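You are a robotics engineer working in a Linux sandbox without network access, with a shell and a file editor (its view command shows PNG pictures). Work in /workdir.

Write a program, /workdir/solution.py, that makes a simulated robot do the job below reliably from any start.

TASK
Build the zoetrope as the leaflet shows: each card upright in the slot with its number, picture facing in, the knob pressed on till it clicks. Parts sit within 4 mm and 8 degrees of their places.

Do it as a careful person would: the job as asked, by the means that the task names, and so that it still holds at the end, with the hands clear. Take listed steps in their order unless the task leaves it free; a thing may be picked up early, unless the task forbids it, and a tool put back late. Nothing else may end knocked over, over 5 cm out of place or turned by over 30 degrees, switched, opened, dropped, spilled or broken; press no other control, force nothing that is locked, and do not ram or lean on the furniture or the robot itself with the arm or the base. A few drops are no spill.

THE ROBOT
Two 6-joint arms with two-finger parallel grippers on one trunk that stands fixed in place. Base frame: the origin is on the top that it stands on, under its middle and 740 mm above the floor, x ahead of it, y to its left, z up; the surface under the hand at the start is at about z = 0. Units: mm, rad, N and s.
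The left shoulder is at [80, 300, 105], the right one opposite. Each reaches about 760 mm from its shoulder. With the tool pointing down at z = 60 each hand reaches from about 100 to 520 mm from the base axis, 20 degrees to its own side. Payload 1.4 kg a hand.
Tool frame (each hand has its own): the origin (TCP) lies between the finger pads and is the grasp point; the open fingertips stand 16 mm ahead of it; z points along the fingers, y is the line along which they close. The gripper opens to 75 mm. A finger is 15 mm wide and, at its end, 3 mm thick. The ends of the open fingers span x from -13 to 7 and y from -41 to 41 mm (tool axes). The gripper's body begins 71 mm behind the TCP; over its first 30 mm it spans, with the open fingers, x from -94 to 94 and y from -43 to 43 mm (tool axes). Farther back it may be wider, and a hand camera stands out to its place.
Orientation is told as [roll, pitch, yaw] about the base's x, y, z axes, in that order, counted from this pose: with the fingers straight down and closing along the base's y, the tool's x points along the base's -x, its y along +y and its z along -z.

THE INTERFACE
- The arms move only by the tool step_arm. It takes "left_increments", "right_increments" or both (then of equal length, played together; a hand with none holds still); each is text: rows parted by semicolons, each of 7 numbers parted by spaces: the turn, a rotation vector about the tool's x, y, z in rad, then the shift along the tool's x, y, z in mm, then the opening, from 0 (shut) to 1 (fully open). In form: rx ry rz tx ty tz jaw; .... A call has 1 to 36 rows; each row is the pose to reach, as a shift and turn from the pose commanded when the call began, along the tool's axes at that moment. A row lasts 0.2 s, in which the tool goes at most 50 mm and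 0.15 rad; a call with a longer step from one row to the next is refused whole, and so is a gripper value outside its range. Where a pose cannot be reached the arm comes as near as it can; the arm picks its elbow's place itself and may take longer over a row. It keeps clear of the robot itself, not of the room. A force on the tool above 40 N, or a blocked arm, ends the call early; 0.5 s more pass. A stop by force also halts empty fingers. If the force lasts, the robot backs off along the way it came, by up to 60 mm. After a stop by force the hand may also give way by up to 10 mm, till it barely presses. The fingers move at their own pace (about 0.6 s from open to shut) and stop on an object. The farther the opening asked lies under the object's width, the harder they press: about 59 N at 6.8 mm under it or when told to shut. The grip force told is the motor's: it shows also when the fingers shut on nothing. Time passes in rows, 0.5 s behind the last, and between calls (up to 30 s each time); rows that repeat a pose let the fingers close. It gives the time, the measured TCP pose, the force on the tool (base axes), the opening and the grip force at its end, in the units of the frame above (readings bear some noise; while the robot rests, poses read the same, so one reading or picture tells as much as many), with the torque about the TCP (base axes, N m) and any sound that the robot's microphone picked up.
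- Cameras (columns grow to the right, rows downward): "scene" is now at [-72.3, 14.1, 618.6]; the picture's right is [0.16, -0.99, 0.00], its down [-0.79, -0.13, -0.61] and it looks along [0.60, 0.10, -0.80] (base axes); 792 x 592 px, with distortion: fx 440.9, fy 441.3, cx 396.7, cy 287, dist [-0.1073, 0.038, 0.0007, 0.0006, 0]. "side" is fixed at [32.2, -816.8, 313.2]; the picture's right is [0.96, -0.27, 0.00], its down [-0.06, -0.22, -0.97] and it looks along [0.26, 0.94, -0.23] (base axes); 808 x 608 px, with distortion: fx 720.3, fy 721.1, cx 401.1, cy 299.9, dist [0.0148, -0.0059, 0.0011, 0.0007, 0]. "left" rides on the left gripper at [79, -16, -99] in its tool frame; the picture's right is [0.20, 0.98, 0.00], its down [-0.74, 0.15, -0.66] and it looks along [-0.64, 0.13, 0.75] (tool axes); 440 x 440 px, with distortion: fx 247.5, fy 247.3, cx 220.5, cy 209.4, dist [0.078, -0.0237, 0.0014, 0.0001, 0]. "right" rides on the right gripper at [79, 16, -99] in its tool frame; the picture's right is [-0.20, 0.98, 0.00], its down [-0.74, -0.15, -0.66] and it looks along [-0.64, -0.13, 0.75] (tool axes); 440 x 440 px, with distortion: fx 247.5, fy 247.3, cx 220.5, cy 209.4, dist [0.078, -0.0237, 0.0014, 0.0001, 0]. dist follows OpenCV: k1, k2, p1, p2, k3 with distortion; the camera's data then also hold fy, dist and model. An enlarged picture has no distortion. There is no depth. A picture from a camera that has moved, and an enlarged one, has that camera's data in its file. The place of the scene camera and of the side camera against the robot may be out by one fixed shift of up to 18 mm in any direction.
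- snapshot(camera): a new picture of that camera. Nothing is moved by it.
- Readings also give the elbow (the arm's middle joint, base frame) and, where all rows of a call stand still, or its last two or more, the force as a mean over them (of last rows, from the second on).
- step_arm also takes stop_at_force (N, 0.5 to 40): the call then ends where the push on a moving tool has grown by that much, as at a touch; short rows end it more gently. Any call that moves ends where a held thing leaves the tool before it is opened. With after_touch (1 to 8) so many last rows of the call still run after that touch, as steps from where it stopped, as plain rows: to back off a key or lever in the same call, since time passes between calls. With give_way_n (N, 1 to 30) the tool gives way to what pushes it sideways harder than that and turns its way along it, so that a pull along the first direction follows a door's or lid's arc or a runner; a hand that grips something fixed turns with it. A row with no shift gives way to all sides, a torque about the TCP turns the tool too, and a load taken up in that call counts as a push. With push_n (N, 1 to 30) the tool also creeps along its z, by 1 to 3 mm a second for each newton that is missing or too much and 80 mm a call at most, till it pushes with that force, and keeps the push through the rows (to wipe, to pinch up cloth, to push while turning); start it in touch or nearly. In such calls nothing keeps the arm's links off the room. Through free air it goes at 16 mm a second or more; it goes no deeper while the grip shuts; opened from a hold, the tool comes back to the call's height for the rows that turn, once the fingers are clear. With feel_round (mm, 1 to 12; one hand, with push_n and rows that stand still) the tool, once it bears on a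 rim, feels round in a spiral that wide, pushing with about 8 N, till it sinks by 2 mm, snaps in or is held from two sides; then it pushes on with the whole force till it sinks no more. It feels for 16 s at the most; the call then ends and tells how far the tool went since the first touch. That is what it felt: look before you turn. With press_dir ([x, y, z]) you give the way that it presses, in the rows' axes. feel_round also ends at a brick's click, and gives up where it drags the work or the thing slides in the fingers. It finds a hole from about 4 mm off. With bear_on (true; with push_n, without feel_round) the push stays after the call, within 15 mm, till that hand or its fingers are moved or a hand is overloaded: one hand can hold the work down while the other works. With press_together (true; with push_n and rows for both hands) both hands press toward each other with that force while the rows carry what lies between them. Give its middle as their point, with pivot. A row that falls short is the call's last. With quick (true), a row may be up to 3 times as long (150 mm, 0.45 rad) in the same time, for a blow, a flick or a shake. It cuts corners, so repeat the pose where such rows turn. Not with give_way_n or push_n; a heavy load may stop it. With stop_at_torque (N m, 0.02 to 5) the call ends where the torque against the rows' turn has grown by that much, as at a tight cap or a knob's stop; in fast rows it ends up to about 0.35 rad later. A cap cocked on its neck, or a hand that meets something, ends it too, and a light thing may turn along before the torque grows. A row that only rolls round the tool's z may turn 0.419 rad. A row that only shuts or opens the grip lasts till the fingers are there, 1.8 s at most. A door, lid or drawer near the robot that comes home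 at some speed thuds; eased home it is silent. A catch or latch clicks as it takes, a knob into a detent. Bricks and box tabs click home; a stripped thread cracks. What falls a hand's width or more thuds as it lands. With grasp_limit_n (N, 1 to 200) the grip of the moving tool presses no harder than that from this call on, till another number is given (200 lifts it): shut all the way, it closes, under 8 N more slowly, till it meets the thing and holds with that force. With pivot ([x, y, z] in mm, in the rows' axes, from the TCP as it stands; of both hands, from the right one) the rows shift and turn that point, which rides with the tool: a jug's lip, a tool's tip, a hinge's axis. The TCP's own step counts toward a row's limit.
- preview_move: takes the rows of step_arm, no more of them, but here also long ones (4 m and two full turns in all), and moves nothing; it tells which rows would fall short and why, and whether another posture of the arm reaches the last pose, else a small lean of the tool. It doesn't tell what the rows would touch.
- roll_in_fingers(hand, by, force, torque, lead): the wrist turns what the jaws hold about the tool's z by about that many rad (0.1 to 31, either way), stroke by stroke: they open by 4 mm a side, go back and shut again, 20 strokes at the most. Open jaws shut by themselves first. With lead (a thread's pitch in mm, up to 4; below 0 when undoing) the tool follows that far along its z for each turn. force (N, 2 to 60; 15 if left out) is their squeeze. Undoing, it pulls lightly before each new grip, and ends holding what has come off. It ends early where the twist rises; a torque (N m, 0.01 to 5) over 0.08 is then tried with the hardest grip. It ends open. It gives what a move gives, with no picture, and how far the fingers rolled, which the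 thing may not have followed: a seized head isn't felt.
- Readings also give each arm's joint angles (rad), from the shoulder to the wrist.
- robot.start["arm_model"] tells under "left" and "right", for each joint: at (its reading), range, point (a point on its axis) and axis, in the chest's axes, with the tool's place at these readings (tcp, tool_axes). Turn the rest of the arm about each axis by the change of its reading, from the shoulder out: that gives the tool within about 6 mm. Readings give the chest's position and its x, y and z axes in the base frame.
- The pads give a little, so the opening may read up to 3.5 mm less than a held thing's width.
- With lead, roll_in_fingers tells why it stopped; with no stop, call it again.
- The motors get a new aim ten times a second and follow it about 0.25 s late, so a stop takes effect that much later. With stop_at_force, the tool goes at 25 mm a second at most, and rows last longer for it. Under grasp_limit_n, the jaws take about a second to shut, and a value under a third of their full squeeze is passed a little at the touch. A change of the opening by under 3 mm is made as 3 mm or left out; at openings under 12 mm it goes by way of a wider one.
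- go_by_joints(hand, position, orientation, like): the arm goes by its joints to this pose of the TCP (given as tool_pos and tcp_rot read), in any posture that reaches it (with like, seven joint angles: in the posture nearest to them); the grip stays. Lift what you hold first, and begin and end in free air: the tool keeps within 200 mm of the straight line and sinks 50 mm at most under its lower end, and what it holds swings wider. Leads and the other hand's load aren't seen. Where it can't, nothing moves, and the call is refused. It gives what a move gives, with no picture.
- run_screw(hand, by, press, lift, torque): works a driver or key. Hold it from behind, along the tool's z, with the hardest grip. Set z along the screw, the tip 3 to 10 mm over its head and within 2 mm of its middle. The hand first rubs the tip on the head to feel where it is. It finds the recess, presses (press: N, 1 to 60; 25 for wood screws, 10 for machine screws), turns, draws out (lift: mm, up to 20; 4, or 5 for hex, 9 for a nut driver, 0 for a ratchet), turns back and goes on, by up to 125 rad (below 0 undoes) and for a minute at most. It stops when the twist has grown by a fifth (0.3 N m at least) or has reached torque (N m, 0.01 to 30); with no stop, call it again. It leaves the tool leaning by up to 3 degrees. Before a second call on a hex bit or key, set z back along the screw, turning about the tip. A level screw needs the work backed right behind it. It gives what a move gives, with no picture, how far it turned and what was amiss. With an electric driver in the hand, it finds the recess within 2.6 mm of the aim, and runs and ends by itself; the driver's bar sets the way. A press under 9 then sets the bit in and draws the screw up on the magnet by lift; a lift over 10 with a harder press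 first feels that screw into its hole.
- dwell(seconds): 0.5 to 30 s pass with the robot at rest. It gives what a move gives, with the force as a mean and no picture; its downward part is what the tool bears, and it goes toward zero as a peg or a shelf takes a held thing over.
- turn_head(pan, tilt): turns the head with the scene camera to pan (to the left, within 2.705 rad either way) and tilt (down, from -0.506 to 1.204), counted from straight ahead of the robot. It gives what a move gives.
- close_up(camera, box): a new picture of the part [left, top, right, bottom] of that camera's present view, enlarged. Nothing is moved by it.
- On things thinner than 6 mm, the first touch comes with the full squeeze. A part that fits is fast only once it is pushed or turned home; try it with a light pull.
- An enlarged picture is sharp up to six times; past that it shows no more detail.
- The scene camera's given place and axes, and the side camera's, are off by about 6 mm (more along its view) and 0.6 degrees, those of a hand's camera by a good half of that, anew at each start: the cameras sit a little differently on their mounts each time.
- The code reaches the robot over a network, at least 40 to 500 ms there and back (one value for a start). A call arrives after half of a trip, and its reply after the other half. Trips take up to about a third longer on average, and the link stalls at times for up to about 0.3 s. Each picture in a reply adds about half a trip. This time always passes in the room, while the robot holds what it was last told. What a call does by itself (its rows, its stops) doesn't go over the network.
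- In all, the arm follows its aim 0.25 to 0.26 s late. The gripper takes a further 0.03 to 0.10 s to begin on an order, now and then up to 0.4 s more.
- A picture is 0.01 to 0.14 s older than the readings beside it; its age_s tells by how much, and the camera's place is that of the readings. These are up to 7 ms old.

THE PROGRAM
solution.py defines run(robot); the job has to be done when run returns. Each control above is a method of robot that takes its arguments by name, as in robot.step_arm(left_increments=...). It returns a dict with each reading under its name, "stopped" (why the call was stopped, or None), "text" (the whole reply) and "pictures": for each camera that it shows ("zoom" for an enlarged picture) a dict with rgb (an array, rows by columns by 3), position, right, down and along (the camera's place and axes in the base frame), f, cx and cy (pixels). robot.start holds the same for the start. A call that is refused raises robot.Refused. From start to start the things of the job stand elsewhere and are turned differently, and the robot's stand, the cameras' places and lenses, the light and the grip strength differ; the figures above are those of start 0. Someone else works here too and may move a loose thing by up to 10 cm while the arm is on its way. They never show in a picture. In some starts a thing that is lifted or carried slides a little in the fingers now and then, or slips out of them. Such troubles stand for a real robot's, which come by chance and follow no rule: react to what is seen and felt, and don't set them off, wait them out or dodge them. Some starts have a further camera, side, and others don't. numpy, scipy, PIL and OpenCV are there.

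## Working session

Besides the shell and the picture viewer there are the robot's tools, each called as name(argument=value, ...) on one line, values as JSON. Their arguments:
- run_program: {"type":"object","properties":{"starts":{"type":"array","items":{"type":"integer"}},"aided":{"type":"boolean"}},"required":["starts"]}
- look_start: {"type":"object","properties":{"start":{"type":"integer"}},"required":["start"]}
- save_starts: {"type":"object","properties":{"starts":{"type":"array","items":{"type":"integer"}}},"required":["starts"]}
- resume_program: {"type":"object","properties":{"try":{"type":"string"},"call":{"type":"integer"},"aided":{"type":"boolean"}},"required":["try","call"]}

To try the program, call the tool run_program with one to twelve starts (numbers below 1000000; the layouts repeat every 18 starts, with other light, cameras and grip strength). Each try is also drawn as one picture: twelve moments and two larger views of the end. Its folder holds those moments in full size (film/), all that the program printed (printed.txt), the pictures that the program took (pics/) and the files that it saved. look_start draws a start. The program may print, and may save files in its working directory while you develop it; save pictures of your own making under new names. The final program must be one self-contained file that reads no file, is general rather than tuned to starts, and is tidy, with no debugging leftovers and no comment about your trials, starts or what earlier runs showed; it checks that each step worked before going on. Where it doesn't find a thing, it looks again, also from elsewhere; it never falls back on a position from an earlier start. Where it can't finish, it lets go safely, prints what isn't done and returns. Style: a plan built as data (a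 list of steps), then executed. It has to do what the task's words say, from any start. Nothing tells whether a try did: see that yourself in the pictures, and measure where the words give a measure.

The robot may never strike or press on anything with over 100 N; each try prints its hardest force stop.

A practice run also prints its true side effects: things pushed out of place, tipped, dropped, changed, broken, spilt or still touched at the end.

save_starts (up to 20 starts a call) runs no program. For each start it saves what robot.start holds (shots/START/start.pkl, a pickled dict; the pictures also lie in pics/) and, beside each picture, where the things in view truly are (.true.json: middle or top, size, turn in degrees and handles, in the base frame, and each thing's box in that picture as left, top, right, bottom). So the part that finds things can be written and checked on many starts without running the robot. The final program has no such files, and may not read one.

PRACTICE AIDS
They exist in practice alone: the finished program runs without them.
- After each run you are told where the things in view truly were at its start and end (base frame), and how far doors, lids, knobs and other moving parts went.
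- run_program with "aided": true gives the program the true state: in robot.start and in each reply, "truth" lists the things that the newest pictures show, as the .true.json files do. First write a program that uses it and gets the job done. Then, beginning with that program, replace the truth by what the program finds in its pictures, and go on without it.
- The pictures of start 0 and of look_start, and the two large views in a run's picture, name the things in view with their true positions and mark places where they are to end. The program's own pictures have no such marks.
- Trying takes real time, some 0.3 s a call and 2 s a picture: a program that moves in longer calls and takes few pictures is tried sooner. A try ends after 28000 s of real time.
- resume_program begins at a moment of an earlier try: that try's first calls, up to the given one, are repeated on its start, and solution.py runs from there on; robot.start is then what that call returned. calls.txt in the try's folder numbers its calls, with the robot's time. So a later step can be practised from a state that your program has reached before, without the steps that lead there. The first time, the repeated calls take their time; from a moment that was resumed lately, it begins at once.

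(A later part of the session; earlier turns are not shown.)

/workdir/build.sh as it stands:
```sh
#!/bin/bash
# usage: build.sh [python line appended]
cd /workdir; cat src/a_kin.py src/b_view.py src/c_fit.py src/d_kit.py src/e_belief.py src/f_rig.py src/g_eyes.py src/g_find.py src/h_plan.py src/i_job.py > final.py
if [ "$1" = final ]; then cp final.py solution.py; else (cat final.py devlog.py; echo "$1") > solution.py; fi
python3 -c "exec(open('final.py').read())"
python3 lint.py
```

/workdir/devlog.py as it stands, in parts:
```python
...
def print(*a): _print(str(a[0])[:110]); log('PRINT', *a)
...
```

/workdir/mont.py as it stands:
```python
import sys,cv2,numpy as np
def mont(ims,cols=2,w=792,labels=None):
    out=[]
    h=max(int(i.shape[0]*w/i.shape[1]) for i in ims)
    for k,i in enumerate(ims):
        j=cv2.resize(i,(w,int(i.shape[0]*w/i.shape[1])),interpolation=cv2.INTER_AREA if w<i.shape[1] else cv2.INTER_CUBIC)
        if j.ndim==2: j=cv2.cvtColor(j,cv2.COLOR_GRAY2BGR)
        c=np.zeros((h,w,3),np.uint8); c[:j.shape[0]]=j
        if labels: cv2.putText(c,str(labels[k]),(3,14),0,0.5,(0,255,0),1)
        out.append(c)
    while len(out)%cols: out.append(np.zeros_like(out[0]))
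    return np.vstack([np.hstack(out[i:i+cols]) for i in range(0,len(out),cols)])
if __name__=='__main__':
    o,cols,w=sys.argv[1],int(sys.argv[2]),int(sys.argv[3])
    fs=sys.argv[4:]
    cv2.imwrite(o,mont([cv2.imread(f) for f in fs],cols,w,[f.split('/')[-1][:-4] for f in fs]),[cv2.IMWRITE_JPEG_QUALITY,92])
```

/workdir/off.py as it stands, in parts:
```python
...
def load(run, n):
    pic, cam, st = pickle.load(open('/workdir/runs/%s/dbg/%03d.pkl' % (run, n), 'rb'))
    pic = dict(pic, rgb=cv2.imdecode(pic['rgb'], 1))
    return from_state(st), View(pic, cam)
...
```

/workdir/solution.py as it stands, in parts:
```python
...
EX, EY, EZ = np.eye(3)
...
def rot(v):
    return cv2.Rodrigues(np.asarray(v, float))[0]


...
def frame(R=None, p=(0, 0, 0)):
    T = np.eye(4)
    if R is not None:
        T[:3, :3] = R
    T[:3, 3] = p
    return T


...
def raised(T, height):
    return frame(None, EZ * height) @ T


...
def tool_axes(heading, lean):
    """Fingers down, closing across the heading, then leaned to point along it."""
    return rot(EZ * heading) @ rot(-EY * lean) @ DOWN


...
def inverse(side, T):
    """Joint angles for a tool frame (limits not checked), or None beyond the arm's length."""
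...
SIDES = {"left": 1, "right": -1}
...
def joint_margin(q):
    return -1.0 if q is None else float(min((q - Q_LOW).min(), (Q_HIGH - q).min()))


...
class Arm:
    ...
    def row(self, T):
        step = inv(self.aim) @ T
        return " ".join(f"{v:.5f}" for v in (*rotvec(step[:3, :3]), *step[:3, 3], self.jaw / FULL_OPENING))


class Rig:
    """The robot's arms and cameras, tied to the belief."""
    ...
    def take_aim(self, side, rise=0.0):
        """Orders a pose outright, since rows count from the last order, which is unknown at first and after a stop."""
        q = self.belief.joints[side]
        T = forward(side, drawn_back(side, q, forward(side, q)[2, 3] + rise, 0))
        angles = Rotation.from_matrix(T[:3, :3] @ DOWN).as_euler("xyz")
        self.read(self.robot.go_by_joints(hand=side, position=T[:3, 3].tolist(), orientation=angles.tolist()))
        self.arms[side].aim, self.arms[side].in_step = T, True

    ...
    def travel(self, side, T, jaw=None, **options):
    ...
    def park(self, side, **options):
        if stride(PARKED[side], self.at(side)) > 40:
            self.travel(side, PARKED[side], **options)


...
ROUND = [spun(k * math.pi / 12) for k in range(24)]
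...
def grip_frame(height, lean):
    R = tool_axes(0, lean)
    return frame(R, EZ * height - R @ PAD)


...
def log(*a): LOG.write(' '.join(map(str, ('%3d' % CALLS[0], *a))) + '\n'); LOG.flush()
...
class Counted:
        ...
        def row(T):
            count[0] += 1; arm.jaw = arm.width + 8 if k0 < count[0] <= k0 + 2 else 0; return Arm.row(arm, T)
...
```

```bash
cd /workdir && cat src/g_find.py
```

```text
# ---------------------------------------------------------------- finding things

CELL = 2.5
TABLE = np.stack(np.meshgrid(np.arange(-20, 700, CELL), np.arange(-800, 800, CELL), 0.0, indexing="ij"), -1)[:, :, 0]


def likeness(tones, colour):
    low, high = np.transpose(colour)
    return np.clip(np.minimum(tones - low, high - tones) / 0.1 + 0.5, 0, 1).prod(-1)


def nearness(X, point):
    return 1 / (1 + dots(X - point, X - point) / 250 ** 2)


def mark_of(name):
    """The middle of a part's coloured patch."""
    return EZ * 14 if name in ("stand", *CARDS) else PARTS[name].shape.middle


def other_way_up(name):
    return frame(rot(EX * math.pi), EZ * PARTS[name].height)


def attitudes(name, fallen):
    """Groups of ways in which a part may lie, the likeliest group first, each with its doubt (rad)."""
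    around = [rot(EZ * k * math.pi / 6) for k in range(12)]
    if name in CARDS:
        upright = around if fallen else [around[0], around[1], around[-1]], (0.01, 0.03, 0.2)
        flat = [rot(EY * s * math.pi / 2) for s in (-1, 1)]
        leaning = [rot(axis * angle) @ R for axis in (EX, EY) for angle in (-1.05, -0.5, 0.5, 1.05, math.pi / 2) for R in flat]
        down = [([turn @ R for turn in around[:6] for R in group], doubt) for group, doubt in ((flat, (0.2, 0.1, 0.1)), (leaning, 0.2))]
        return [upright] + down * fallen
    if PARTS[name].patch > 50:
        return [([np.eye(3)], (0.003, 0.003, 0.02))] + [([np.eye(3)], (0.12, 0.12, 0.02))] * (name != "stand")
    aslant = [turn @ rot(EY * 0.5) for turn in around[::2]]
    lying = [turn @ rot(EY * (math.pi / 2 if PARTS[name].reversible else 1.25)) for turn in around]
    return [([np.eye(3)], 0.015), (aslant + lying + [rot(EX * math.pi)], (0.22, 0.22, 0.01))]


def read_card(view, M):
    """The name of the card whose outline is at M, by its number (None if that isn't plain), and its pose with top and front put right."""
    readings = [(0.7, None, M)]
    for pose in (M @ flip @ spun(turn) for flip in (frame(), other_way_up(CARDS[0])) for turn in (0, math.pi)):
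        s = 1 if inv(pose)[0, 3] > 0 else -1
        y, z = np.meshgrid(np.arange(-14.5, 14.6, 0.33), np.arange(-9.3 - s, 9.4 + s, 0.33))
        X = np.stack([0 * y + 1.5 * s, s * y, z + card_number(1, s)[1]], -1)
        face = sample(view.blurred(0.8), view.pixels(apply(pose, X))).mean(-1)
        inks = (inked(card_number(n, s)[0], np.stack([y, z], -1)[4:-4, 4:-4]) for n in NUMBERS)
        fits = [float(cv2.matchTemplate(s * face, ink, cv2.TM_CCOEFF_NORMED).max()) for ink in inks]
        if max(fits) > sorted(fits)[-2] + 0.04:
            readings.append((max(fits), CARDS[np.argmax(fits)], pose))
    return max(readings, key=lambda reading: reading[0])[1:]


@dataclass
class Find:
    score: float = 0.0
    name: str = None
    pose: np.ndarray = None
    view: View = None


class Finder(Eyes):
    """Finds things by their colour in a wide view, and then by their outline in an enlarged one."""

    def __init__(self, robot):
        super().__init__(robot)
        self.last_seen = {}

    def viewpoint(self, side, point, heading, dip, far):
        """The pose in which a hand's camera looks at a point through the gap between the fingers."""
        R = tool_axes(heading, math.pi / 2 - dip - 0.8)
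        sight = unit((-math.sin(0.8), 0.115 * SIDES[side], math.cos(0.8)))
        return frame(R, point - R @ (far * sight + self.belief.place[side + " camera"][:3, 3]))

    def face(self, pan, dip=0.95):
        if math.dist((pan, dip), self.reply["head pan, tilt"]) > 0.2:
            self.read(self.robot.turn_head(pan=pan, tilt=dip))
            self.belief.place["head"] = camera_frame(self.robot.snapshot(camera="scene")["pictures"]["scene"])
            self.belief.loosen("scene camera", doubt_of(0.012, 3))

    def chart(self, camera):
        """A wide view, its colours against the table's, and the mask of what nothing known covers."""
        view = self.take_bearings(camera)
        free = np.ones(view.rgb.shape[:2], np.uint8)
        flat = [PEG] + [PARTS[name].shape for name in ("disc", "ring") if self.last_seen.keys() - {"disc", "ring"}]
        for T, shape, _ in self.screens(camera):
            for Y in (apply(T, solid.corners) for solid in shape.solids):
                if Y[:, 2].max() > 20 and shape not in flat:
                    cv2.fillConvexPoly(free, cv2.convexHull(view.pixels(Y[Y[:, 2] > 20]).astype(np.int32)), 0)
        free = cv2.erode(free * (view.rgb.max(-1) > 0), np.ones((3, 3)))
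        logs = np.log(view.blurred(0.8) + 4) @ np.array([[0, 1, 0], [1, -1, 1], [0, 0, -1]], np.float32)
        X = TABLE[8:-60:4, 140:-140:4]
        uv = view.pixels(apply(inv(self.at(camera + " camera")), X))
        tones = sample(logs, uv) - BOARD_TONE * (self.floor(X) > self.floor(TABLE[0, 0]))[..., None]
        bare = view.shows(uv) & (sample(free, uv) > 0)
        return view, logs - np.median(tones[bare] if bare.any() else logs.reshape(-1, 3), 0).astype(np.float32), free

    def vantages(self):
        """Poses in which a hand's camera overlooks the table, each with how well it sees the table's points."""
        cloud, X = self.obstacles(), TABLE[::8, ::8]
        for side, heading, roll in product(SIDES, np.linspace(-1.2, 1.2, 7), (0, -1.7, 1.7)):
            K, _, size = self.lenses[side]
            for reach, lean in ((200, 0.2), (330, 0.5)):
                T = frame(tool_axes(heading, lean) @ rot(EZ * roll), FOOT[side] + rot(EZ * heading) @ (reach, 0, 80))
                q = self.belief.joints_for(side, T)
                if joint_margin(q) > 0.05 and self.room(side, q, cloud, FULL_OPENING) > 30:
                    Y = apply(inv(T @ self.belief.place[side + " camera"]), X)
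                    uv = (Y @ K.T)[..., :2] / np.maximum(Y[..., 2:], 1e-3) / size
                    yield side, T, ((uv > 0.1) & (uv < (0.9, 0.4))).all(-1) / (1 + (dots(Y, Y) / 450 ** 2) ** 2)

    def charts(self, near):
        """Charts from ever other places: the head, the head with the arms aside, the hands, and the head turned."""
        yield self.chart("scene")
        for side in SIDES:
            self.park(side)
        self.face(bearing(near))
        view, _, free = chart = self.chart("scene")
        yield chart
        X, vantages = TABLE[::8, ::8], list(self.vantages())
        uv = view.pixels(apply(inv(self.at("scene camera")), X))
        wanted = nearness(X, near) ** 2 * (1 - 0.85 * view.shows(uv) * sample(free, uv))
        for _ in range(7 if vantages else 0):
            side, T, seen = max(vantages, key=lambda vantage: (vantage[2] * wanted).sum())
            wanted *= 1 - 0.95 * seen
            with suppress(Trouble):
                self.travel(side, T, FULL_OPENING)
                yield self.chart(side)
        for side in SIDES:
            self.park(side)
            self.face(0.7 * SIDES[side])
            yield self.chart("scene")

    def expected(self, name):
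        """Where to begin looking for a thing."""
        if "board" not in self.belief.shape:
            return EX * 350
        return self.last_seen.get(name, apply(self.at("board"), (0, -250, 0) if name in CARDS else (-100, 150, 0)))

    def spots(self, chart, name, count):
        """The places where a chart shows patches of a thing's colour and size, best first."""
        (view, tones, free), part = chart, PARTS[name]
        like = likeness(tones, part.colour)
        if name == "washer":
            like *= np.clip(cv2.morphologyEx(tones[..., 0] - tones[..., 2], cv2.MORPH_TOPHAT, np.ones((19, 19))) / 0.2, 0, 1)
        if name in CARDS and name in self.last_seen:
            like = np.maximum(like, likeness(tones, BLACKISH))
        eye = self.at(view.camera + " camera")
        X = TABLE + EZ * (self.floor(TABLE[0, 0]) + 18)
        uv = view.pixels(apply(inv(eye), X))
        like = sample((like * free).astype(np.float32), uv) * view.shows(uv)
        inner, outer = (2 * round(width / CELL / 2) + 1 for width in (part.patch, part.patch + 50))
        within = cv2.blur(like, (inner, inner))
        about = (cv2.blur(like, (outer, outer)) * outer ** 2 - within * inner ** 2) / (outer ** 2 - inner ** 2)
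        worth = cv2.GaussianBlur(within - 1.3 * about, (0, 0), inner / 6)
        worth *= 0.5 + 0.5 * nearness(X, self.expected(name))
        places = []
        while len(places) < count and worth.max() > 0.04:
            row, column = np.unravel_index(worth.argmax(), worth.shape)
            places.append(X[row, column])
            cv2.circle(worth, (int(column), int(row)), inner // 2 + 8, 0, -1)
        return places

    def ground(self, point, margin=0.0):
        """The height of what a fallen part would lie on."""
        if self.belief.parent.get("disc") == "stand" and math.dist(point[:2], self.at("disc")[:2, 3]) < 74 + margin:
            return self.at("disc")[2, 3] + DISC_TOP
        return self.floor(point, margin)

    def lay(self, name, R, spot, eye):
        """The pose of a part that lies in a given attitude on the line of sight through a spot."""
        X = (PARTS[name].shape.cloud - mark_of(name)) @ R.T
        low = X[:, 2].min()
        for level in (self.ground(spot, 1000), self.floor(spot, 1000), self.floor(spot, -1000)):
            spot = eye + (spot - eye) * (level - low - eye[2]) / (spot - eye)[2]
            if self.ground(spot + X[X[:, 2] < low + 1].mean(0)) >= level:
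                break
        return frame(R, spot - R @ mark_of(name))

    def examine(self, camera, spot, *names):
        """Tries to find a thing (or one of some cards) at a spot in an enlarged view."""
        name, belief, eye = names[0], self.belief, self.at(camera + " camera")
        part, fallen, shape = PARTS[name], name in self.last_seen, ANY_CARD if name in CARDS else PARTS[name].shape
        view = self.picture(camera, apply(self.lay(name, np.eye(3), spot, eye[:3, 3]), shape.cloud), 35 + 25 * fallen)
        best, visible = Find(), self.visibility(camera, name, shape)
        for group, turn in attitudes(name, fallen):
            poses = [self.lay(name, R, spot, eye[:3, 3]) for R in group]
            belief.put("trial", camera + " camera", inv(eye) @ poses[0])
            doubt = doubt_of(turn, (4 + part.patch / 12 + 6 * (name in CARDS and fallen),) * 2 + (3 if len(group) < 4 else 6,))
            found, label, fit = self.match(view, "trial", shape, [inv(poses[0]) @ T for T in poses], doubt)[0], name, 1.0
            for _ in range(2 if shape.pattern else 0):
                if found:
                    angle, fit = pattern_turn(view, found.M, shape.pattern, visible)
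                    belief.put("trial", camera + " camera", found.M @ spun(angle))
                    found = self.match(view, "trial", shape, slack=doubt_of(turn, 2))[0]
            if found and name in CARDS:
                label, found.M = read_card(view, found.M)
            if found and label in names and fit > 0.5 and found.count > 40 and min(found.merit, found.closure) > best.score + 0.05:
                best = Find(min(found.merit, found.closure), label, eye @ found.M, view)
            if best.score > 0.8 and not shape.pattern:
                break
        return best

    def settle(self, find):
        """Enters a thing that was found into the belief."""
        name, T, view = find.name, find.pose, find.view
        shape, R, eye = PARTS[name].shape, T[:3, :3], self.at(view.camera + " camera")[:3, 3]
        askew = np.cross(R @ np.round(R[2] ** 5), EZ)
        level = np.abs(R[2]).max() > math.cos(0.06)
        laid = self.lay(name, rot(askew) @ R if level else R, apply(T, mark_of(name)), eye)
        middle = apply(laid, shape.middle)
        propped = name in self.last_seen and view.camera != "scene" and T[2, 3] > laid[2, 3] + 4
        sure = level and name != "washer" and not propped and self.ground(middle, 12) == self.floor(middle, -12)
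        lean, A = 0.01 + 0.02 * (name in CARDS) if level else 2 / shape.radius, adjoint(frame(laid[:3, :3].T))
        doubt = A @ doubt_of((lean, lean, 0.05), (5, 5, 0.3 if sure else 5)) @ A.T
        self.belief.put(name, "board", inv(self.at("board")) @ (T if propped else laid), doubt, shape)
        self.sight(view, name)
        if middle[2] > self.ground(middle) > self.floor(middle):
            self.belief.attach(name, "disc")

    def search(self, name, charts):
        for chart in charts:
            best = Find()
            for spot in self.spots(chart, name, 5):
                best = max(best, self.examine(chart[0].camera, spot, name), key=lambda find: find.score)
                if best.score > (0.45 if name in ("disc", *CARDS) else 0.72):
                    return best
            if best.score > 0.55:
                return best
        raise Trouble(f"the {name} is nowhere to be seen")

    def go_to_see(self, name):
        """Takes an empty hand to where its camera has a good view of a part. Gives that hand."""
        shape, pose, things = PARTS[name].shape, self.at(name), self.things((name, "board"))
        point, cloud = apply(pose, shape.middle), self.obstacles(["board"])

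        def cost(side, T):
            eye = apply(T, self.belief.place[side + " camera"][:3, 3])
            hidden = [solid.hides(apply(inv(F) @ pose, shape.cloud), apply(inv(F), eye), 1.0) for F, body in things for solid in body.solids]
            facing = abs(unit(eye - point) @ pose[:3, 0]) if name in CARDS else 0.0
            return self.strain(side, T, FULL_OPENING, cloud) + 8 * np.any(hidden, 0).mean() - 6 * min(facing, 0.6)

        poses = [(side, self.viewpoint(side, point, bearing(point - FOOT[side]) + turn, dip, far))
                 for side, turn, dip, far in product(self.empty_hands(), (-1.2, -0.6, 0, 0.6, 1.2), (0.7, 1.0, 1.3), (250, 310))]
        side, T = min(poses, key=lambda pose: cost(*pose))
        self.travel(side, T, FULL_OPENING)
        return side

    def look_closer(self, name):
        """Makes sure from close by of how a fallen part lies."""
        side, shape = self.go_to_see(name), self.belief.shape.pop(name)
        self.take_bearings(side)
        find = self.examine(side, apply(self.at(name), mark_of(name)), name)
        self.belief.shape[name] = shape
        if not self.sight(find.view or self.view_of(side, name), name, max(0.6, find.score - 0.08)) and find.score > 0.5:
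            self.settle(find)
            self.look("scene", name)

    def find(self, name, *first):
        """Looks for a loose part afresh, in the charts given and then from elsewhere."""
        self.belief.shape.pop(name, None)
        self.settle(self.search(name, chain(first, self.charts(self.expected(name)))))
        if name in self.last_seen and tilt(self.at(name)) > 0.2 and not PARTS[name].shape.pattern:
            with suppress(Trouble):
                self.look_closer(name)
        self.last_seen.pop(name, None)
        self.face(bearing(self.at("stand")[:3, 3]))

    def find_board(self):
        find, belief = self.search("stand", self.charts(self.expected("stand"))), self.belief
        T, view = find.pose, find.view
        belief.put("board", None, frame(None, (*T[:2, 3], BOARD_THICK)), doubt_of((0.002, 0.002, 0.06), (15, 15, 2)), BOARD)
        belief.put("stand", "board", frame(), doubt_of(0.002, (3, 3, 0.2)), PARTS["stand"].shape)
        self.sight(view, "stand")
        self.face(bearing(T[:3, 3]))
        if "board" not in self.look("scene", "stand", "board"):
            raise Trouble("the board's edges don't show")
        self.find_leaflet()
        for k, place in enumerate(PEG_PLACES):
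            belief.put(f"peg {k}", "board", frame(None, place), shape=PEG)

    def find_leaflet(self):
        """Finds the leaflet behind the board by its print, so that the arms keep clear of it."""
        view = self.picture("scene")
        y, z = np.meshgrid(np.arange(-450, 451, 2.0), np.arange(20, 220, 2.0))
        uv = view.pixels(apply(self.belief.between("scene camera", "board")[0], np.stack([175 + 0.56 * z, y, z - 10], -1)))
        texture = (np.abs(np.diff(sample(view.blurred(0.8), uv)[..., 1], axis=0)) * view.shows(uv)[1:]).mean(0)
        middle = y[0, np.convolve(texture, np.ones(200), "same").argmax()]
        self.belief.put("leaflet", "board", frame(None, EY * middle), shape=LEAFLET)

    def find_cards(self):
        """Finds the twelve cards and reads their numbers."""
        missing = list(CARDS)
        for name in CARDS:
            self.belief.shape.pop(name, None)
            self.belief.shape.pop("holder of " + name, None)
        for chart in self.charts(self.expected(CARDS[0])):
            for spot in self.spots(chart, missing[0], len(missing) + 4):
                find = self.examine(chart[0].camera, spot, *missing)
                if find.score > 0.5:
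                    self.settle(find)
                    self.belief.put("holder of " + find.name, "board", self.belief.place[find.name], shape=HOLDER)
                    missing.remove(find.name)
                if not missing:
                    return
        raise Trouble(f"{', '.join(missing)} nowhere to be seen")
```

```bash
cd /workdir && cat devlog.py lg.sh seg.sh pic.sh x6.py t40.py ed.py; W=220 ./lg.sh runs/021_start13 | head -60
```

```text
import os, pickle, time, traceback
np.set_printoptions(precision=1, suppress=True, linewidth=220)
LOG = open('log.txt', 'a'); CALLS = [0]; T0 = time.time(); os.makedirs('dbg', exist_ok=True); TRUTH = []
def log(*a): LOG.write(' '.join(map(str, ('%3d' % CALLS[0], *a))) + '\n'); LOG.flush()
_print = print
def print(*a): _print(str(a[0])[:110]); log('PRINT', *a)
def show(T): return '%s r%s' % (T[:3, 3], np.degrees(rotvec(T[:3, :3])))
class Counted:
    def __init__(s, r): s.__dict__['r'] = r
    def __getattr__(s, k):
        v = getattr(s.r, k)
        if k in ('start', 'Refused'): return v
        def f(**kw):
            CALLS[0] += 1
            if os.path.exists('/workdir/STOP') or os.path.exists('STOP'): raise SystemError('stopped by hand')
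            try: out = v(**kw)
            except s.r.Refused as e:
                log('REFUSED', k, e); raise
            if out.get('truth'): TRUTH[:] = out['truth']
            if out.get('stopped'): log('STOPPED', out['stopped'])
            known = ('left_', 'right_', 'left joints', 'right joints', 'chest', 'head pan', 'time_s', 'truth')
            extra = [l for l in out.get('text', '').split('\n') if l.strip() and not l.startswith(known)]
            if extra and k not in ('snapshot', 'close_up'): log('TEXT', ' | '.join(extra)[:400], [key for key in out if not key.startswith(known)])
            return out
        return f
def wrapm(cls, name):
    old = getattr(cls, name)
    def deco(f): setattr(cls, name, lambda s, *a, **k: f(old, s, *a, **k))
    return deco
@wrapm(Rig, 'drive')
def _(old, s, side, path, *a, **k):
    q0 = s.belief.joints[side]; t = time.time(); t0 = s.reply['time_s']; P = lambda q: forward(side, q)[:3, 3]
    old(s, side, path, *a, **k)
    log(' drive', side, 'by', P(path[-1]) - P(q0), 'short', P(path[-1]) - P(s.belief.joints[side]), 'dq', (path[-1] - s.belief.joints[side]) * 1000, 'F', s.reply[side + '_ft_force'], 'w', s.arms[side].width, '%.1fs' % (time.time() - t))
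DROPS = {}
@wrapm(Rig, 'travel')
def _(old, s, side, T, *a, **k):
    arm = s.arms[side]
    if arm.held not in DROPS: return old(s, side, T, *a, **k)
    share = DROPS.pop(arm.held); send = s.send; count = [0]
    def dropping(side, poses, **o):
        k0 = int(share * (len(poses) - 4)); log('DROPPING', arm.held, k0, len(poses))
        def row(T):
            count[0] += 1; arm.jaw = arm.width + 8 if k0 < count[0] <= k0 + 2 else 0; return Arm.row(arm, T)
        arm.row = row
        try: send(side, poses + [poses[-1]] * 3, **o)
        finally: del arm.row; arm.jaw = 0
    s.send = dropping
    try: old(s, side, T, *a, **k)
    finally: del s.send
@wrapm(Finder, 'look_closer')
def _(old, s, name):
    old(s, name); report('CLOSER', s, name)
def report(tag, s, name):
    T = s.at(name); c = apply(T, PARTS[name].shape.middle)
    tr = min(TRUTH, key=lambda t: math.dist(t['centre'], c), default=None)
    log(tag, name, c, 'tilt %.0f yaw %.0f' % (math.degrees(tilt(T)), math.degrees(bearing(T[:3, 0]))), *((tr['name'], c - tr['centre'], tr['tilt'], tr['yaw']) if tr and math.dist(tr['centre'], c) < 25 else ()))
@wrapm(Rig, 'grip')
def _(old, s, side, jaw, **k):
    old(s, side, jaw, **k); log(' grip', side, jaw, '->', s.arms[side].width, s.reply[side + '_grasp_force'])
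@wrapm(Eyes, 'picture')
def _(old, s, *a, **k):
    v = old(s, *a, **k); v.n = CALLS[0]; v.dbg = v.rgb[..., ::-1].copy(); cv2.imwrite('dbg/%03d.jpg' % v.n, v.dbg)
    pickle.dump((dict(rgb=cv2.imencode('.jpg', v.rgb, [1, 97, cv2.IMWRITE_JPEG_SAMPLING_FACTOR, cv2.IMWRITE_JPEG_SAMPLING_FACTOR_444])[1], f=v.f[0], fy=v.f[1], cx=v.c[0], cy=v.c[1]), v.camera, state_of(s)), open('dbg/%03d.pkl' % v.n, 'wb'))
    return v
def state_of(s):
    b = s.belief
    return dict(belief=dict(parent=dict(b.parent), place=dict(b.place), rows=dict(b.rows), joints=dict(b.joints), offsets={k: v.copy() for k, v in b.offsets.items()}, P=b.P.copy()),
                arms={k: {n: v for n, v in vars(a).items() if n != 'camera'} for k, a in s.arms.items()}, shapes=list(b.shape), calls=CALLS[0],
                rest={k: v for k, v in vars(s).items() if k not in ('robot', 'belief', 'arms', 'at', 'reply')})
def shape_named(n):
    return PARTS[n].shape if n in PARTS else dict(board=BOARD, holder=HOLDER, peg=PEG, leaflet=LEAFLET).get(n.split()[0])
def restore(s, st):
    vars(s.belief).update(st['belief']); vars(s).update(st.get('rest', {}))
    for k, a in st['arms'].items(): vars(s.arms[k]).update(a)
    s.belief.shape = {n: shape_named(n) for n in st['shapes'] if shape_named(n)}
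@wrapm(Eyes, 'match')
def _(old, s, view, name, shape, *a, **k):
    t = time.time(); out = old(s, view, name, shape, *a, **k); m = out[0]; tag = '  see' + ('+' if a or k else '')
    if m is None: log(tag, view.camera, name, 'nothing')
    else:
        R = s.at(name)[:3, :3]
        log(tag, view.camera, name, 'score %.2f/%.2f n %d sur %.1f' % (m.score, m.closure, m.count, m.surprise), 'step', R @ m.step[3:], np.degrees(R @ m.step[:3]), '%.2fs' % (time.time() - t))
        if hasattr(view, 'dbg'):
            e = shape.outline(inv(m.M)[:3, 3]); uv = image_edges(view, m.M, *e[:3])[1][s.visibility(view.camera, name, shape)(m.M, e[0])]
            for p in uv[view.shows(uv)]: cv2.circle(view.dbg, tuple(np.round(p * 8).astype(int)), 6, (0, 255, 0) if m.score > .36 else (255, 0, 0), -1, cv2.LINE_AA, 3)
            cv2.imwrite('dbg/%03d.jpg' % view.n, view.dbg)
    return out
@wrapm(Builder, 'misfit')
def _(old, s, name, goal):
    T = inv(goal) @ s.at(name)
    log(' rel', name, show(T if name in CARDS else T @ spun(-bearing(T[:3, 0]))), '%.2f' % s.belief.deviation('disc' if name in CARDS else 'stand', name)); return old(s, name, goal)
@wrapm(Handler, 'pick')
def _(old, s, name, g):
    if g: log('PICK', name, g.side, 'edges' * bool(g.by_edges), 'cost %.1f lean %.0f' % (g.cost, math.degrees(math.pi - tilt(g.tool))), 'at', s.at(name)[:3, 3], 'q', s.belief.joints_for(g.side, s.at(name) @ (other_way_up(name) if g.turned_over else np.eye(4)) @ g.tool), 'to', g.goal[:3, 3], s.belief.joints_for(g.side, g.goal @ g.tool))
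    old(s, name, g); log(' in hand', show(g.tool @ s.belief.place[name]))
@wrapm(Handler, 'drag')
def _(old, s, g):
    log('DRAG', g.name, g.side, 'cost %.1f' % g.cost, 'at', apply(g.tool, FINGERTIP.mean(0)), 'by', (g.goal - s.at(g.name))[:3, 3], 'tool z', (s.at(g.name) @ g.tool)[:3, 2]); old(s, g)
@wrapm(Builder, 'skew')
def _(old, s, name):
    v = old(s, name); log(' skew' if v < 0.8 else 'SKEW', name, '%.2f' % v, show(inv(SLOTS[name]) @ s.belief.place[name])); return v
@wrapm(Planner, 'meeting')
def _(old, s, name):
    t = time.process_time(); g = old(s, name); log('MEET', name, g and (g.side, round(g.cost, 1), show(g.goal)), '%.0fs' % (time.process_time() - t)); return g
@wrapm(Builder, 'turn_disc')
def _(old, s, a): log('TURN', round(math.degrees(a))); old(s, a)
@wrapm(Finder, 'settle')
def _(old, s, find):
    old(s, find); name = find.name; report('REFOUND' if name in s.last_seen else 'FOUND', s, name)
def save(rig, tag): pickle.dump(state_of(rig), open(f'state_{tag}.pkl', 'wb')); log('SAVED', tag, 'real %.0f sim %.0f cpu %.0f' % (time.time() - T0, rig.reply['time_s'], time.process_time()))
RESUME, FIRST, LAST = None, 0, 99
_carry_out, _run = carry_out, run
def carry_out(b, step):
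    if step not in PLAN: return _carry_out(b, step)
    k = PLAN.index(step)
    if k == 0 and RESUME:
        st = pickle.load(open(RESUME, 'rb')); restore(b, st); b.read(b.robot.start); CALLS[0] = st.get('calls', 0)
    if not FIRST <= k <= LAST: return True
    ok = _carry_out(b, step); save(b, k); return ok
def run(robot):
    TRUTH.extend(robot.start.get('truth') or [])
    try: _run(Counted(robot)); log('END')
    except Exception: log('CRASH', traceback.format_exc())
#!/bin/bash
# short log of runs
for d in "$@"; do echo "== $d"; grep -v "  see\| drive \| grip \| FOUND card\| skew\| rel \| in hand\|TEXT stops so far[^|]*$" $d/log.txt | cut -c1-${W:-170}; done
#!/bin/bash
# seg.sh run from to : condensed log segment
awk -v a=$2 -v b=$3 '$1>=a && $1<=b' runs/$1/log.txt | grep -v "see+ .* disc\|${X:-zzzz}" | sed 's/ dq \[[^]]*\]//; s/ [0-9.]*s$//; s/  */ /g; s/\[ /[/g; s/ \]/]/g; s/score //; s/step //' | cut -c1-150
#!/bin/bash
# pic.sh run cols width n n n ...
R=$1; C=$2; W=$3; shift 3; python3 mont.py v/m.png $C $W $(for n in "$@"; do printf "runs/$R/dbg/%03d.jpg " $n; done)
def run(robot):
    rig = Rig(Counted(robot)); D = []; rng = np.random.default_rng(1)
    s = 'left'; arm = rig.arms[s]
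    rig.take_aim(s, 40)
    try:
      for a0 in (0.5, -0.7, -1.5):
        T = frame(tool_axes(a0, .4), FOOT[s] + (250 * np.cos(a0), 250 * np.sin(a0), 70)); rig.travel(s, T)
        k = 0
        while k < (60 if a0 > -1 else 110):
            r, a, lean, h = rng.uniform(80, 330 if a0 < -1 else 250), a0 + rng.uniform(-.5, .5), rng.uniform(-.5, .8), rng.uniform(-1.3, 1.3)
            G = frame(tool_axes(a + h, lean), FOOT[s] + (r * np.cos(a), r * np.sin(a), rng.uniform(15, 60) - 105))
            if joint_margin(inverse(s, G)) < .03: continue
            V = frame(None, (max(0, 270 - r) * np.cos(a), max(0, 270 - r) * np.sin(a), 0)) @ G if a0 > -1 else raised(G, 60)
            if joint_margin(inverse(s, V)) < .03: continue
            k += 1; t = robot.preview_move(left_increments=arm.row(V, 75) + ';' + arm.row(G, 75))['text']; D.append((V, G, t))
    except Exception: log(traceback.format_exc())
    pickle.dump(D, open('prev.pkl', 'wb')); log(time.time() - T0)
from off import *
for run, k, name in (('016_start31', 4, 'collar'), ('016_start24', 4, 'collar'), ('016_start28', 4, 'collar'), ('016_start31', 4, 'knob'), ('016_start24', 7, 'knob'), ('016_start28', 7, 'knob'), ('016_start30', 7, 'knob')):
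    s = from_state(pickle.load(open(f'runs/{run}/state_{k}.pkl', 'rb'))); s.failed_grasps = []
    goals = [s.on_spindle(bearing(t[:3, 0]), PARTS[name].seat) for t in ROUND]
    t = time.time(); g = s.choose(name, goals)
    print(run, name, show(s.at(name)), g and (g.side, round(g.cost, 1), s.belief.joints_for(g.side, s.at(name) @ g.tool)), '%.1fs' % (time.time() - t))
    if not g:
        t = time.time(); g = s.detour(name, goals); print('   detour', g and (g.side, round(g.cost, 1), show(g.goal)), '%.1fs' % (time.time() - t))
def sub(f, a, b):
    f = '/workdir/' + (f if '.' in f else 'src/' + f + '.py')
    s = open(f).read(); assert s.count(a) == 1, (f, a, s.count(a)); open(f, 'w').write(s.replace(a, b))
def between(f, a, z, b):
    """replaces from the start of a up to (not including) z"""
    f = '/workdir/' + (f if '.' in f else 'src/' + f + '.py')
    s = open(f).read(); assert s.count(a) == 1, (f, a, s.count(a)); i = s.index(a); j = s.index(z, i + len(a)) if z else len(s)
    open(f, 'w').write(s[:i] + b + s[j:])
== runs/021_start13
  8 SAVED 0 real 9 sim 12 cpu 1
 14 SAVED 1 real 14 sim 14 cpu 1
 27 SAVED 2 real 26 sim 14 cpu 3
 29 FOUND disc [230.5 360.5  26.7] tilt 0 yaw 63 slotted disc [-0.5 -4.5 -0.3] 0 63.0
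 31 FOUND ring [385.  165.1  21.8] tilt 0 yaw -90 top ring [-0.  -4.9 -0.2] 0 -90.0
 34 FOUND collar [ 34.6 147.6   5.8] tilt 0 yaw -0 bearing collar [-0.4 -5.4 -0.2] 0 -59.0
 35 FOUND sleeve [403.3 297.3  26.2] tilt 0 yaw -0 spacer sleeve [ 0.3 -4.7  0.2] 0 20.0
 36 FOUND knob [ 89.1 105.7  12.3] tilt 0 yaw 0
 37 FOUND washer [201.9  85.6  15.6] tilt 0 yaw 0
 37 SAVED 3 real 37 sim 14 cpu 6
 41 SAVED 4 real 46 sim 38 cpu 6
 41 PICK collar left  cost 12.0 lean 30 at [ 37.  153.8  -0.2] q [-1.4 -0.6  2.7  0.9 -0.5 -1.2] to [312.8 -18.9  35.7] [-0.9  0.2  1.9  0.5  0.   0.1]
 45 TEXT left hand out of reach, approached as far as the arm can: row 3 (row 3: the arm would meet the robot's body; short by 8.0 mm and 0.017 rad) ['stopped', 'text', 'left hand out of reach, approached as far as the a
 45 PRINT put the collar on the spindle: the left arm stopped: out of reach
 47 PICK collar left  cost 14.7 lean 25 at [ 37.2 154.9  -0.2] q [-1.5 -0.4  2.6  1.1 -0.5 -1.7] to [313.4 -17.4  35.7] [-0.9  0.3  1.8  0.6  0.   0.1]
 51 TEXT left hand out of reach, approached as far as the arm can: row 3 (row 3: the arm would meet the robot's body; short by 5.0 mm and 0.0 rad) ['stopped', 'text', 'left hand out of reach, approached as far as the arm
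 51 PRINT put the collar on the spindle: the left arm stopped: out of reach
 53 PICK collar left  cost 16.4 lean 25 at [ 37.5 155.   -0.2] q [-1.9 -0.5  2.6  1.   0.4  1.4] to [313.6 -17.3  35.7] [-0.9  0.3  1.8  0.6  0.   0.1]
 57 TEXT left hand out of reach, approached as far as the arm can: row 4 (row 4: the arm would meet the robot's body; short by 7.0 mm and 0.017 rad) ['stopped', 'text', 'left hand out of reach, approached as far as the a
 57 PRINT put the collar on the spindle: the left arm stopped: out of reach
 58 TEXT left hand out of reach, approached as far as the arm can: row 1 (row 1: the arm would meet the robot's body; short by 9.0 mm and 0.017 rad) ['stopped', 'text', 'left hand out of reach, approached as far as the a
 59 REFUSED go_by_joints it found no way there; nothing moved
 59 PICK collar left  cost 17.9 lean 20 at [ 37.5 155.   -0.2] q [-1.8 -0.5  2.6  1.   0.3  1.6] to [313.6 -17.2  35.6] [-0.9  0.4  1.6  0.8 -0.   0.1]
 60 TEXT left hand out of reach, approached as far as the arm can: row 1 (row 1: the arm would meet the robot's body; short by 5.0 mm and 0.052 rad) ['stopped', 'text', 'left hand out of reach, approached as far as the a
 60 PRINT put the collar on the spindle: the left arm stopped: out of reach
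 61 TEXT left hand out of reach, approached as far as the arm can: row 1 (row 1: the arm would meet the robot's body; short by 9.0 mm and 0.017 rad) ['stopped', 'text', 'left hand out of reach, approached as far as the a
 62 REFUSED go_by_joints it found no way there; nothing moved
 62 PICK collar left  cost 20.5 lean 20 at [ 37.5 155.   -0.2] q [-1.8 -0.6  2.7  0.8  0.2  0.7] to [313.6 -17.2  35.6] [-0.9  0.4  1.6  0.8 -0.   0.1]
 63 TEXT left hand out of reach, approached as far as the arm can: row 1 (row 1: the arm would meet the robot's body; short by 5.0 mm and 0.087 rad) ['stopped', 'text', 'left hand out of reach, approached as far as the a
 63 PRINT put the collar on the spindle: the left arm stopped: out of reach
 64 TEXT left hand out of reach, approached as far as the arm can: row 1 (row 1: the arm would meet the robot's body; short by 9.0 mm and 0.017 rad) ['stopped', 'text', 'left hand out of reach, approached as far as the a
 65 REFUSED go_by_joints it found no way there; nothing moved
 65 PICK collar left  cost 23.0 lean 20 at [ 37.5 155.   -0.2] q [-1.3  0.1  2.3  1.1 -0.2  0.5] to [313.6 -17.2  35.6] [-0.6  0.3  1.8  0.8 -0.4  2. ]
 66 TEXT left hand out of reach, approached as far as the arm can: row 1 (row 1: the arm would meet the robot's body; short by 9.0 mm and 0.105 rad) ['stopped', 'text', 'left hand out of reach, approached as far as the a
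 66 PRINT put the collar on the spindle: the left arm stopped: out of reach
 67 TEXT left hand out of reach, approached as far as the arm can: row 1 (row 1: the arm would meet the robot's body; short by 8.0 mm and 0.017 rad) ['stopped', 'text', 'left hand out of reach, approached as far as the a
 68 REFUSED go_by_joints it found no way there; nothing moved
 68 PICK collar left  cost 25.1 lean 20 at [ 37.5 155.   -0.2] q [-1.2 -0.   2.4  1.  -0.3  0.7] to [313.6 -17.2  35.6] [-0.6  0.3  1.8  0.8 -0.4  2. ]
 70 TEXT left hand out of reach, approached as far as the arm can: row 1 (row 1: the arm would meet the robot's body; short by 17.0 mm and 0.035 rad) ['stopped', 'text', 'left hand out of reach, approached as far as the 
 70 PRINT put the collar on the spindle: the left arm stopped: out of reach
 71 TEXT left hand out of reach, approached as far as the arm can: row 1 (row 1: the arm would meet the robot's body; short by 9.0 mm and 0.017 rad) ['stopped', 'text', 'left hand out of reach, approached as far as the a
 72 REFUSED go_by_joints it found no way there; nothing moved
 72 PICK collar left  cost 28.8 lean 30 at [ 37.5 155.   -0.2] q [-1.4 -0.6  2.7  0.9 -0.5 -1.2] to [313.6 -17.2  35.6] [-0.9  0.2  1.9  0.5  0.   0.1]
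 76 TEXT left hand out of reach, approached as far as the arm can: row 3 (row 3: the arm would meet the robot's body; short by 10.0 mm and 0.0 rad) ['stopped', 'text', 'left hand out of reach, approached as far as the ar
 76 PRINT put the collar on the spindle: the left arm stopped: out of reach
 78 SAVED 5 real 90 sim 104 cpu 13
 78 PRINT Not done: put the collar on the spindle; put the disc on the spindle; put the sleeve on the spindle; stand card 1 in its slot; stand card 2 in its slot; stand card 3 in its slot; stand card 4 in its slot; stand
 81 END
```

```bash
cd /workdir && python3 -c "
import pickle,collections,re
D=pickle.load(open('runs/008_start0/prev.pkl','rb'))
c=collections.Counter(re.sub(r'[-\d.]+','#',t) for _,_,t in D)
for t,n in c.most_common(12): print(n,t[:500]); print()
print([t for _,_,t in D if 'body' in t][0])
"; cat off.py; ls shots/13 shots/13/pics
```

```text
127 every row is in reach

40 left hand would fall short: row # (row #: the arm would meet the robot's body; short by # mm and # rad; no clear posture reaches the last pose from here; it does with the tool turned by [#, #, #] rad about the base axes)

29 left hand would fall short: row #, # (row #: the arm would meet the robot's body; short by # mm and # rad; no clear posture reaches the last pose from here)

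18 left hand would fall short: row # (row #: the arm would meet the robot's body; short by # mm and # rad; no clear posture reaches the last pose from here)

13 left hand would fall short: row #, # (row #: the arm would meet the robot's body; short by # mm and # rad; no clear posture reaches the last pose from here; it does with the tool turned by [#, #, #] rad about the base axes)

2 left hand would fall short: row #, # (row #: the arm would meet the robot's body; short by # mm and # rad; another posture of the arm reaches the last pose)

1 left hand would fall short: row # (row #: the arm would meet the robot's body; short by # mm and # rad; another posture of the arm reaches the last pose)

left hand would fall short: row 2 (row 2: the arm would meet the robot's body; short by 7.0 mm and 0.0 rad; no clear posture reaches the last pose from here; it does with the tool turned by [-0.262, -0.052, 0.0] rad about the base axes)
# offline harness: exec final.py + helpers to rebuild a Builder from a dbg pickle
import os, sys, pickle, time, glob, json
exec(open('/workdir/final.py').read())
np.set_printoptions(precision=1, suppress=True, linewidth=220)
def shape_named(n):
    return PARTS[n].shape if n in PARTS else dict(board=BOARD, holder=HOLDER, peg=PEG, leaflet=LEAFLET).get(n.split()[0])
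def show(T): return '%s r%s' % (T[:3, 3], np.degrees(rotvec(T[:3, :3])))
def from_state(st):
    s = Builder.__new__(Builder); s.belief = Belief(); s.arms = {k: Arm(k) for k in SIDES}; s.at = s.belief.at
    vars(s.belief).update(st['belief']); vars(s).update(st.get('rest', {}))
    for k, a in st['arms'].items(): vars(s.arms[k]).update(a)
    s.belief.shape = {n: shape_named(n) for n in st['shapes'] if shape_named(n)}
    return s
def load(run, n):
    pic, cam, st = pickle.load(open('/workdir/runs/%s/dbg/%03d.pkl' % (run, n), 'rb'))
    pic = dict(pic, rgb=cv2.imdecode(pic['rgb'], 1))
    return from_state(st), View(pic, cam)
def draw(s, view, name, M, shape=None, img=None, col=(0, 255, 0)):
    shape = shape or s.belief.shape[name]
    img = view.rgb[..., ::-1].copy() if img is None else img
    e = shape.outline(inv(M)[:3, 3]); uv = image_edges(view, M, *e[:3])[1][s.visibility(view.camera, name, shape)(M, e[0])]
    for p in uv[view.shows(uv)]: cv2.circle(img, tuple(np.round(p * 8).astype(int)), 6, col, -1, cv2.LINE_AA, 3)
    return img
def sheet(imgs, cols, w, out):
    imgs = [cv2.resize(i, (w, int(w * i.shape[0] / i.shape[1])), interpolation=cv2.INTER_AREA) for i in imgs]
    h = max(i.shape[0] for i in imgs); rows = -(-len(imgs) // cols); S = np.zeros((rows * h, cols * w, 3), np.uint8)
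    for k, i in enumerate(imgs): S[k // cols * h:k // cols * h + i.shape[0], k % cols * w:k % cols * w + w] = i
    cv2.imwrite(out, S)
shots/13:
pics
start.pkl

shots/13/pics:
000_left.json
000_left.png
000_left.true.json
000_right.json
000_right.png
000_right.true.json
000_scene.json
000_scene.png
000_scene.true.json
000_side.json
000_side.png
000_side.true.json
```

```bash
cd /workdir && ls runs/021_start13 runs/021_start13/film | head -40; ./pic.sh 021_start13 3 400 44 50 56 2>&1 | tail -1
```

```text
runs/021_start13:
calls.txt
dbg
film
film.png
log.txt
pics
printed.txt
solution.py
state_0.pkl
state_1.pkl
state_2.pkl
state_3.pkl
state_4.pkl
state_5.pkl

runs/021_start13/film:
00_0s.png
01_12s.png
02_14s.png
03_21s.png
04_22s.png
05_32s.png
06_46s.png
07_61s.png
08_77s.png
09_98s.png
10_111s.png
11_122s.png
```

View /workdir/runs/021_start13/film.png

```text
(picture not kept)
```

View /workdir/v/m.png

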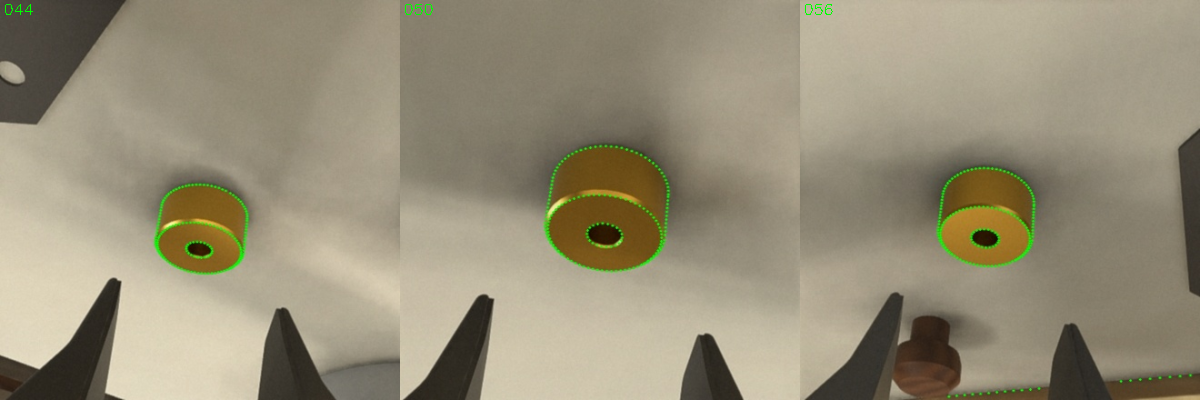

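```bash
cd /workdir && cat > x7.py <<'EOF'
def run(robot):
    rig = Rig(Counted(robot)); D = []; rng = np.random.default_rng()
    try:
      for s in SIDES: rig.take_aim(s, 40); rig.park(s)
      for s in SIDES:
        arm = rig.arms[s]; sg = SIDES[s]
        rig.travel(s, frame(tool_axes(-0.9 * sg, .4), (200, 120 * sg, 190)), 39.0)
        def probe(G, tag):
            hs = [h for h in (120, 90, 70, 50, 40, 30, 20, 10, 0) if joint_margin(inverse(s, raised(G, h))) > .02]
            if len(hs) < 7 or hs[-1] != 0: return False
            try: t = robot.preview_move(**{s + '_increments': ';'.join(arm.row(raised(G, h)) for h in hs)})['text']
            except robot.Refused as e: log('refused', e); return False
            D.append((tag, s, G, hs, t)); return True
        if robot.start['left_tool_pos'][0] * 10 % 2 < 99:
          for lean, turn in product(np.radians([-45, -30, -15, 0, 15, 30, 45, 60]), ROUND):
            probe(frame(None, (35, 153, 0)) @ turn @ grip_frame(9, lean), 'collar')
        log(s, len(D), time.time() - T0)
        k = 0
        while k < 350:
            p = (rng.uniform(-20, 170), sg * rng.uniform(-260, 220), rng.uniform(15, 25))
            k += probe(frame(tool_axes(rng.uniform(-3.2, 3.2), rng.uniform(-.7, 1.0)) @ rot(EX * rng.normal() * 0.1), p), 'any')
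        log(s, len(D), time.time() - T0); pickle.dump(D, open('prev.pkl', 'wb'))
        rig.park(s)
    except Exception: log(traceback.format_exc())
    pickle.dump(D, open('prev.pkl', 'wb')); log(time.time() - T0)
EOF
./build.sh "" && cat x7.py >> solution.py
```

```text
2390 lines; longest 152
```

run_program(starts=[0,13], aided=true)

```text
start 0: the program ran to its end; ended at 168 s after 877 calls; force stops 0; side effects: none; picture: runs/022_start0/film.png
truly, at the start (base frame, mm): bearing collar middle [144.0, 96.0, 6.0], turned -127.0 degrees; slotted disc middle [237.0, 359.0, 27.0], turned 148.0 degrees; spacer sleeve middle [509.0, 364.0, 26.0], turned 141.0 degrees; picture card middle [260.0, -105.0, 41.0], turned -90.0 degrees; picture card middle [260.0, -177.0, 41.0], turned -90.0 degrees; picture card middle [260.0, -249.0, 41.0], turned -90.0 degrees; picture card middle [260.0, -321.0, 41.0], turned -90.0 degrees; picture card middle [355.0, -105.0, 41.0], turned -90.0 degrees; picture card middle [355.0, -177.0, 41.0], turned -90.0 degrees; picture card middle [355.0, -249.0, 41.0], turned -90.0 degrees; picture card middle [355.0, -321.0, 41.0], turned -90.0 degrees; picture card middle [450.0, -105.0, 41.0], turned -90.0 degrees; picture card middle [450.0, -177.0, 41.0], turned -90.0 degrees; picture card middle [450.0, -249.0, 41.0], turned -90.0 degrees; picture card middle [450.0, -321.0, 41.0], turned -90.0 degrees; top ring middle [435.0, 220.0, 22.0], turned -90.0 degrees
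truly, at the end (base frame, mm): bearing collar middle [144.0, 96.0, 6.0], turned -127.0 degrees; slotted disc middle [237.0, 359.0, 27.0], turned 148.0 degrees; spacer sleeve middle [509.0, 364.0, 26.0], turned 141.0 degrees; picture card middle [260.0, -105.0, 41.0], turned -90.0 degrees; picture card middle [260.0, -177.0, 41.0], turned -90.0 degrees; picture card middle [260.0, -249.0, 41.0], turned -90.0 degrees; picture card middle [260.0, -321.0, 41.0], turned -90.0 degrees; picture card middle [355.0, -105.0, 41.0], turned -90.0 degrees; picture card middle [355.0, -177.0, 41.0], turned -90.0 degrees; picture card middle [355.0, -249.0, 41.0], turned -90.0 degrees; picture card middle [355.0, -321.0, 41.0], turned -90.0 degrees; picture card middle [450.0, -105.0, 41.0], turned -90.0 degrees; picture card middle [450.0, -177.0, 41.0], turned -90.0 degrees; picture card middle [450.0, -249.0, 41.0], turned -90.0 degrees; picture card middle [450.0, -321.0, 41.0], turned -90.0 degrees; top ring middle [435.0, 220.0, 22.0], turned -90.0 degrees

start 13: the program ran to its end; ended at 193 s after 877 calls; force stops 0; side effects: none; picture: runs/022_start13/film.png
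truly, at the start (base frame, mm): bearing collar middle [35.0, 153.0, 6.0], turned -59.0 degrees; slotted disc middle [231.0, 365.0, 27.0], turned 63.0 degrees; spacer sleeve middle [403.0, 302.0, 26.0], turned 20.0 degrees; picture card middle [210.0, -155.0, 41.0], turned -90.0 degrees; picture card middle [210.0, -227.0, 41.0], turned -90.0 degrees; picture card middle [210.0, -299.0, 41.0], turned -90.0 degrees; picture card middle [210.0, -371.0, 41.0], turned -90.0 degrees; picture card middle [305.0, -155.0, 41.0], turned -90.0 degrees; picture card middle [305.0, -227.0, 41.0], turned -90.0 degrees; picture card middle [305.0, -299.0, 41.0], turned -90.0 degrees; picture card middle [305.0, -371.0, 41.0], turned -90.0 degrees; picture card middle [400.0, -155.0, 41.0], turned -90.0 degrees; picture card middle [400.0, -227.0, 41.0], turned -90.0 degrees; picture card middle [400.0, -299.0, 41.0], turned -90.0 degrees; picture card middle [400.0, -371.0, 41.0], turned -90.0 degrees; top ring middle [385.0, 170.0, 22.0], turned -90.0 degrees
truly, at the end (base frame, mm): bearing collar middle [35.0, 153.0, 6.0], turned -59.0 degrees; slotted disc middle [231.0, 365.0, 27.0], turned 63.0 degrees; spacer sleeve middle [403.0, 302.0, 26.0], turned 20.0 degrees; picture card middle [210.0, -155.0, 41.0], turned -90.0 degrees; picture card middle [210.0, -227.0, 41.0], turned -90.0 degrees; picture card middle [210.0, -299.0, 41.0], turned -90.0 degrees; picture card middle [210.0, -371.0, 41.0], turned -90.0 degrees; picture card middle [305.0, -155.0, 41.0], turned -90.0 degrees; picture card middle [305.0, -227.0, 41.0], turned -90.0 degrees; picture card middle [305.0, -299.0, 41.0], turned -90.0 degrees; picture card middle [305.0, -371.0, 41.0], turned -90.0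 degrees; picture card middle [400.0, -155.0, 41.0], turned -90.0 degrees; picture card middle [400.0, -227.0, 41.0], turned -90.0 degrees; picture card middle [400.0, -299.0, 41.0], turned -90.0 degrees; picture card middle [400.0, -371.0, 41.0], turned -90.0 degrees; top ring middle [385.0, 170.0, 22.0], turned -90.0 degrees
```

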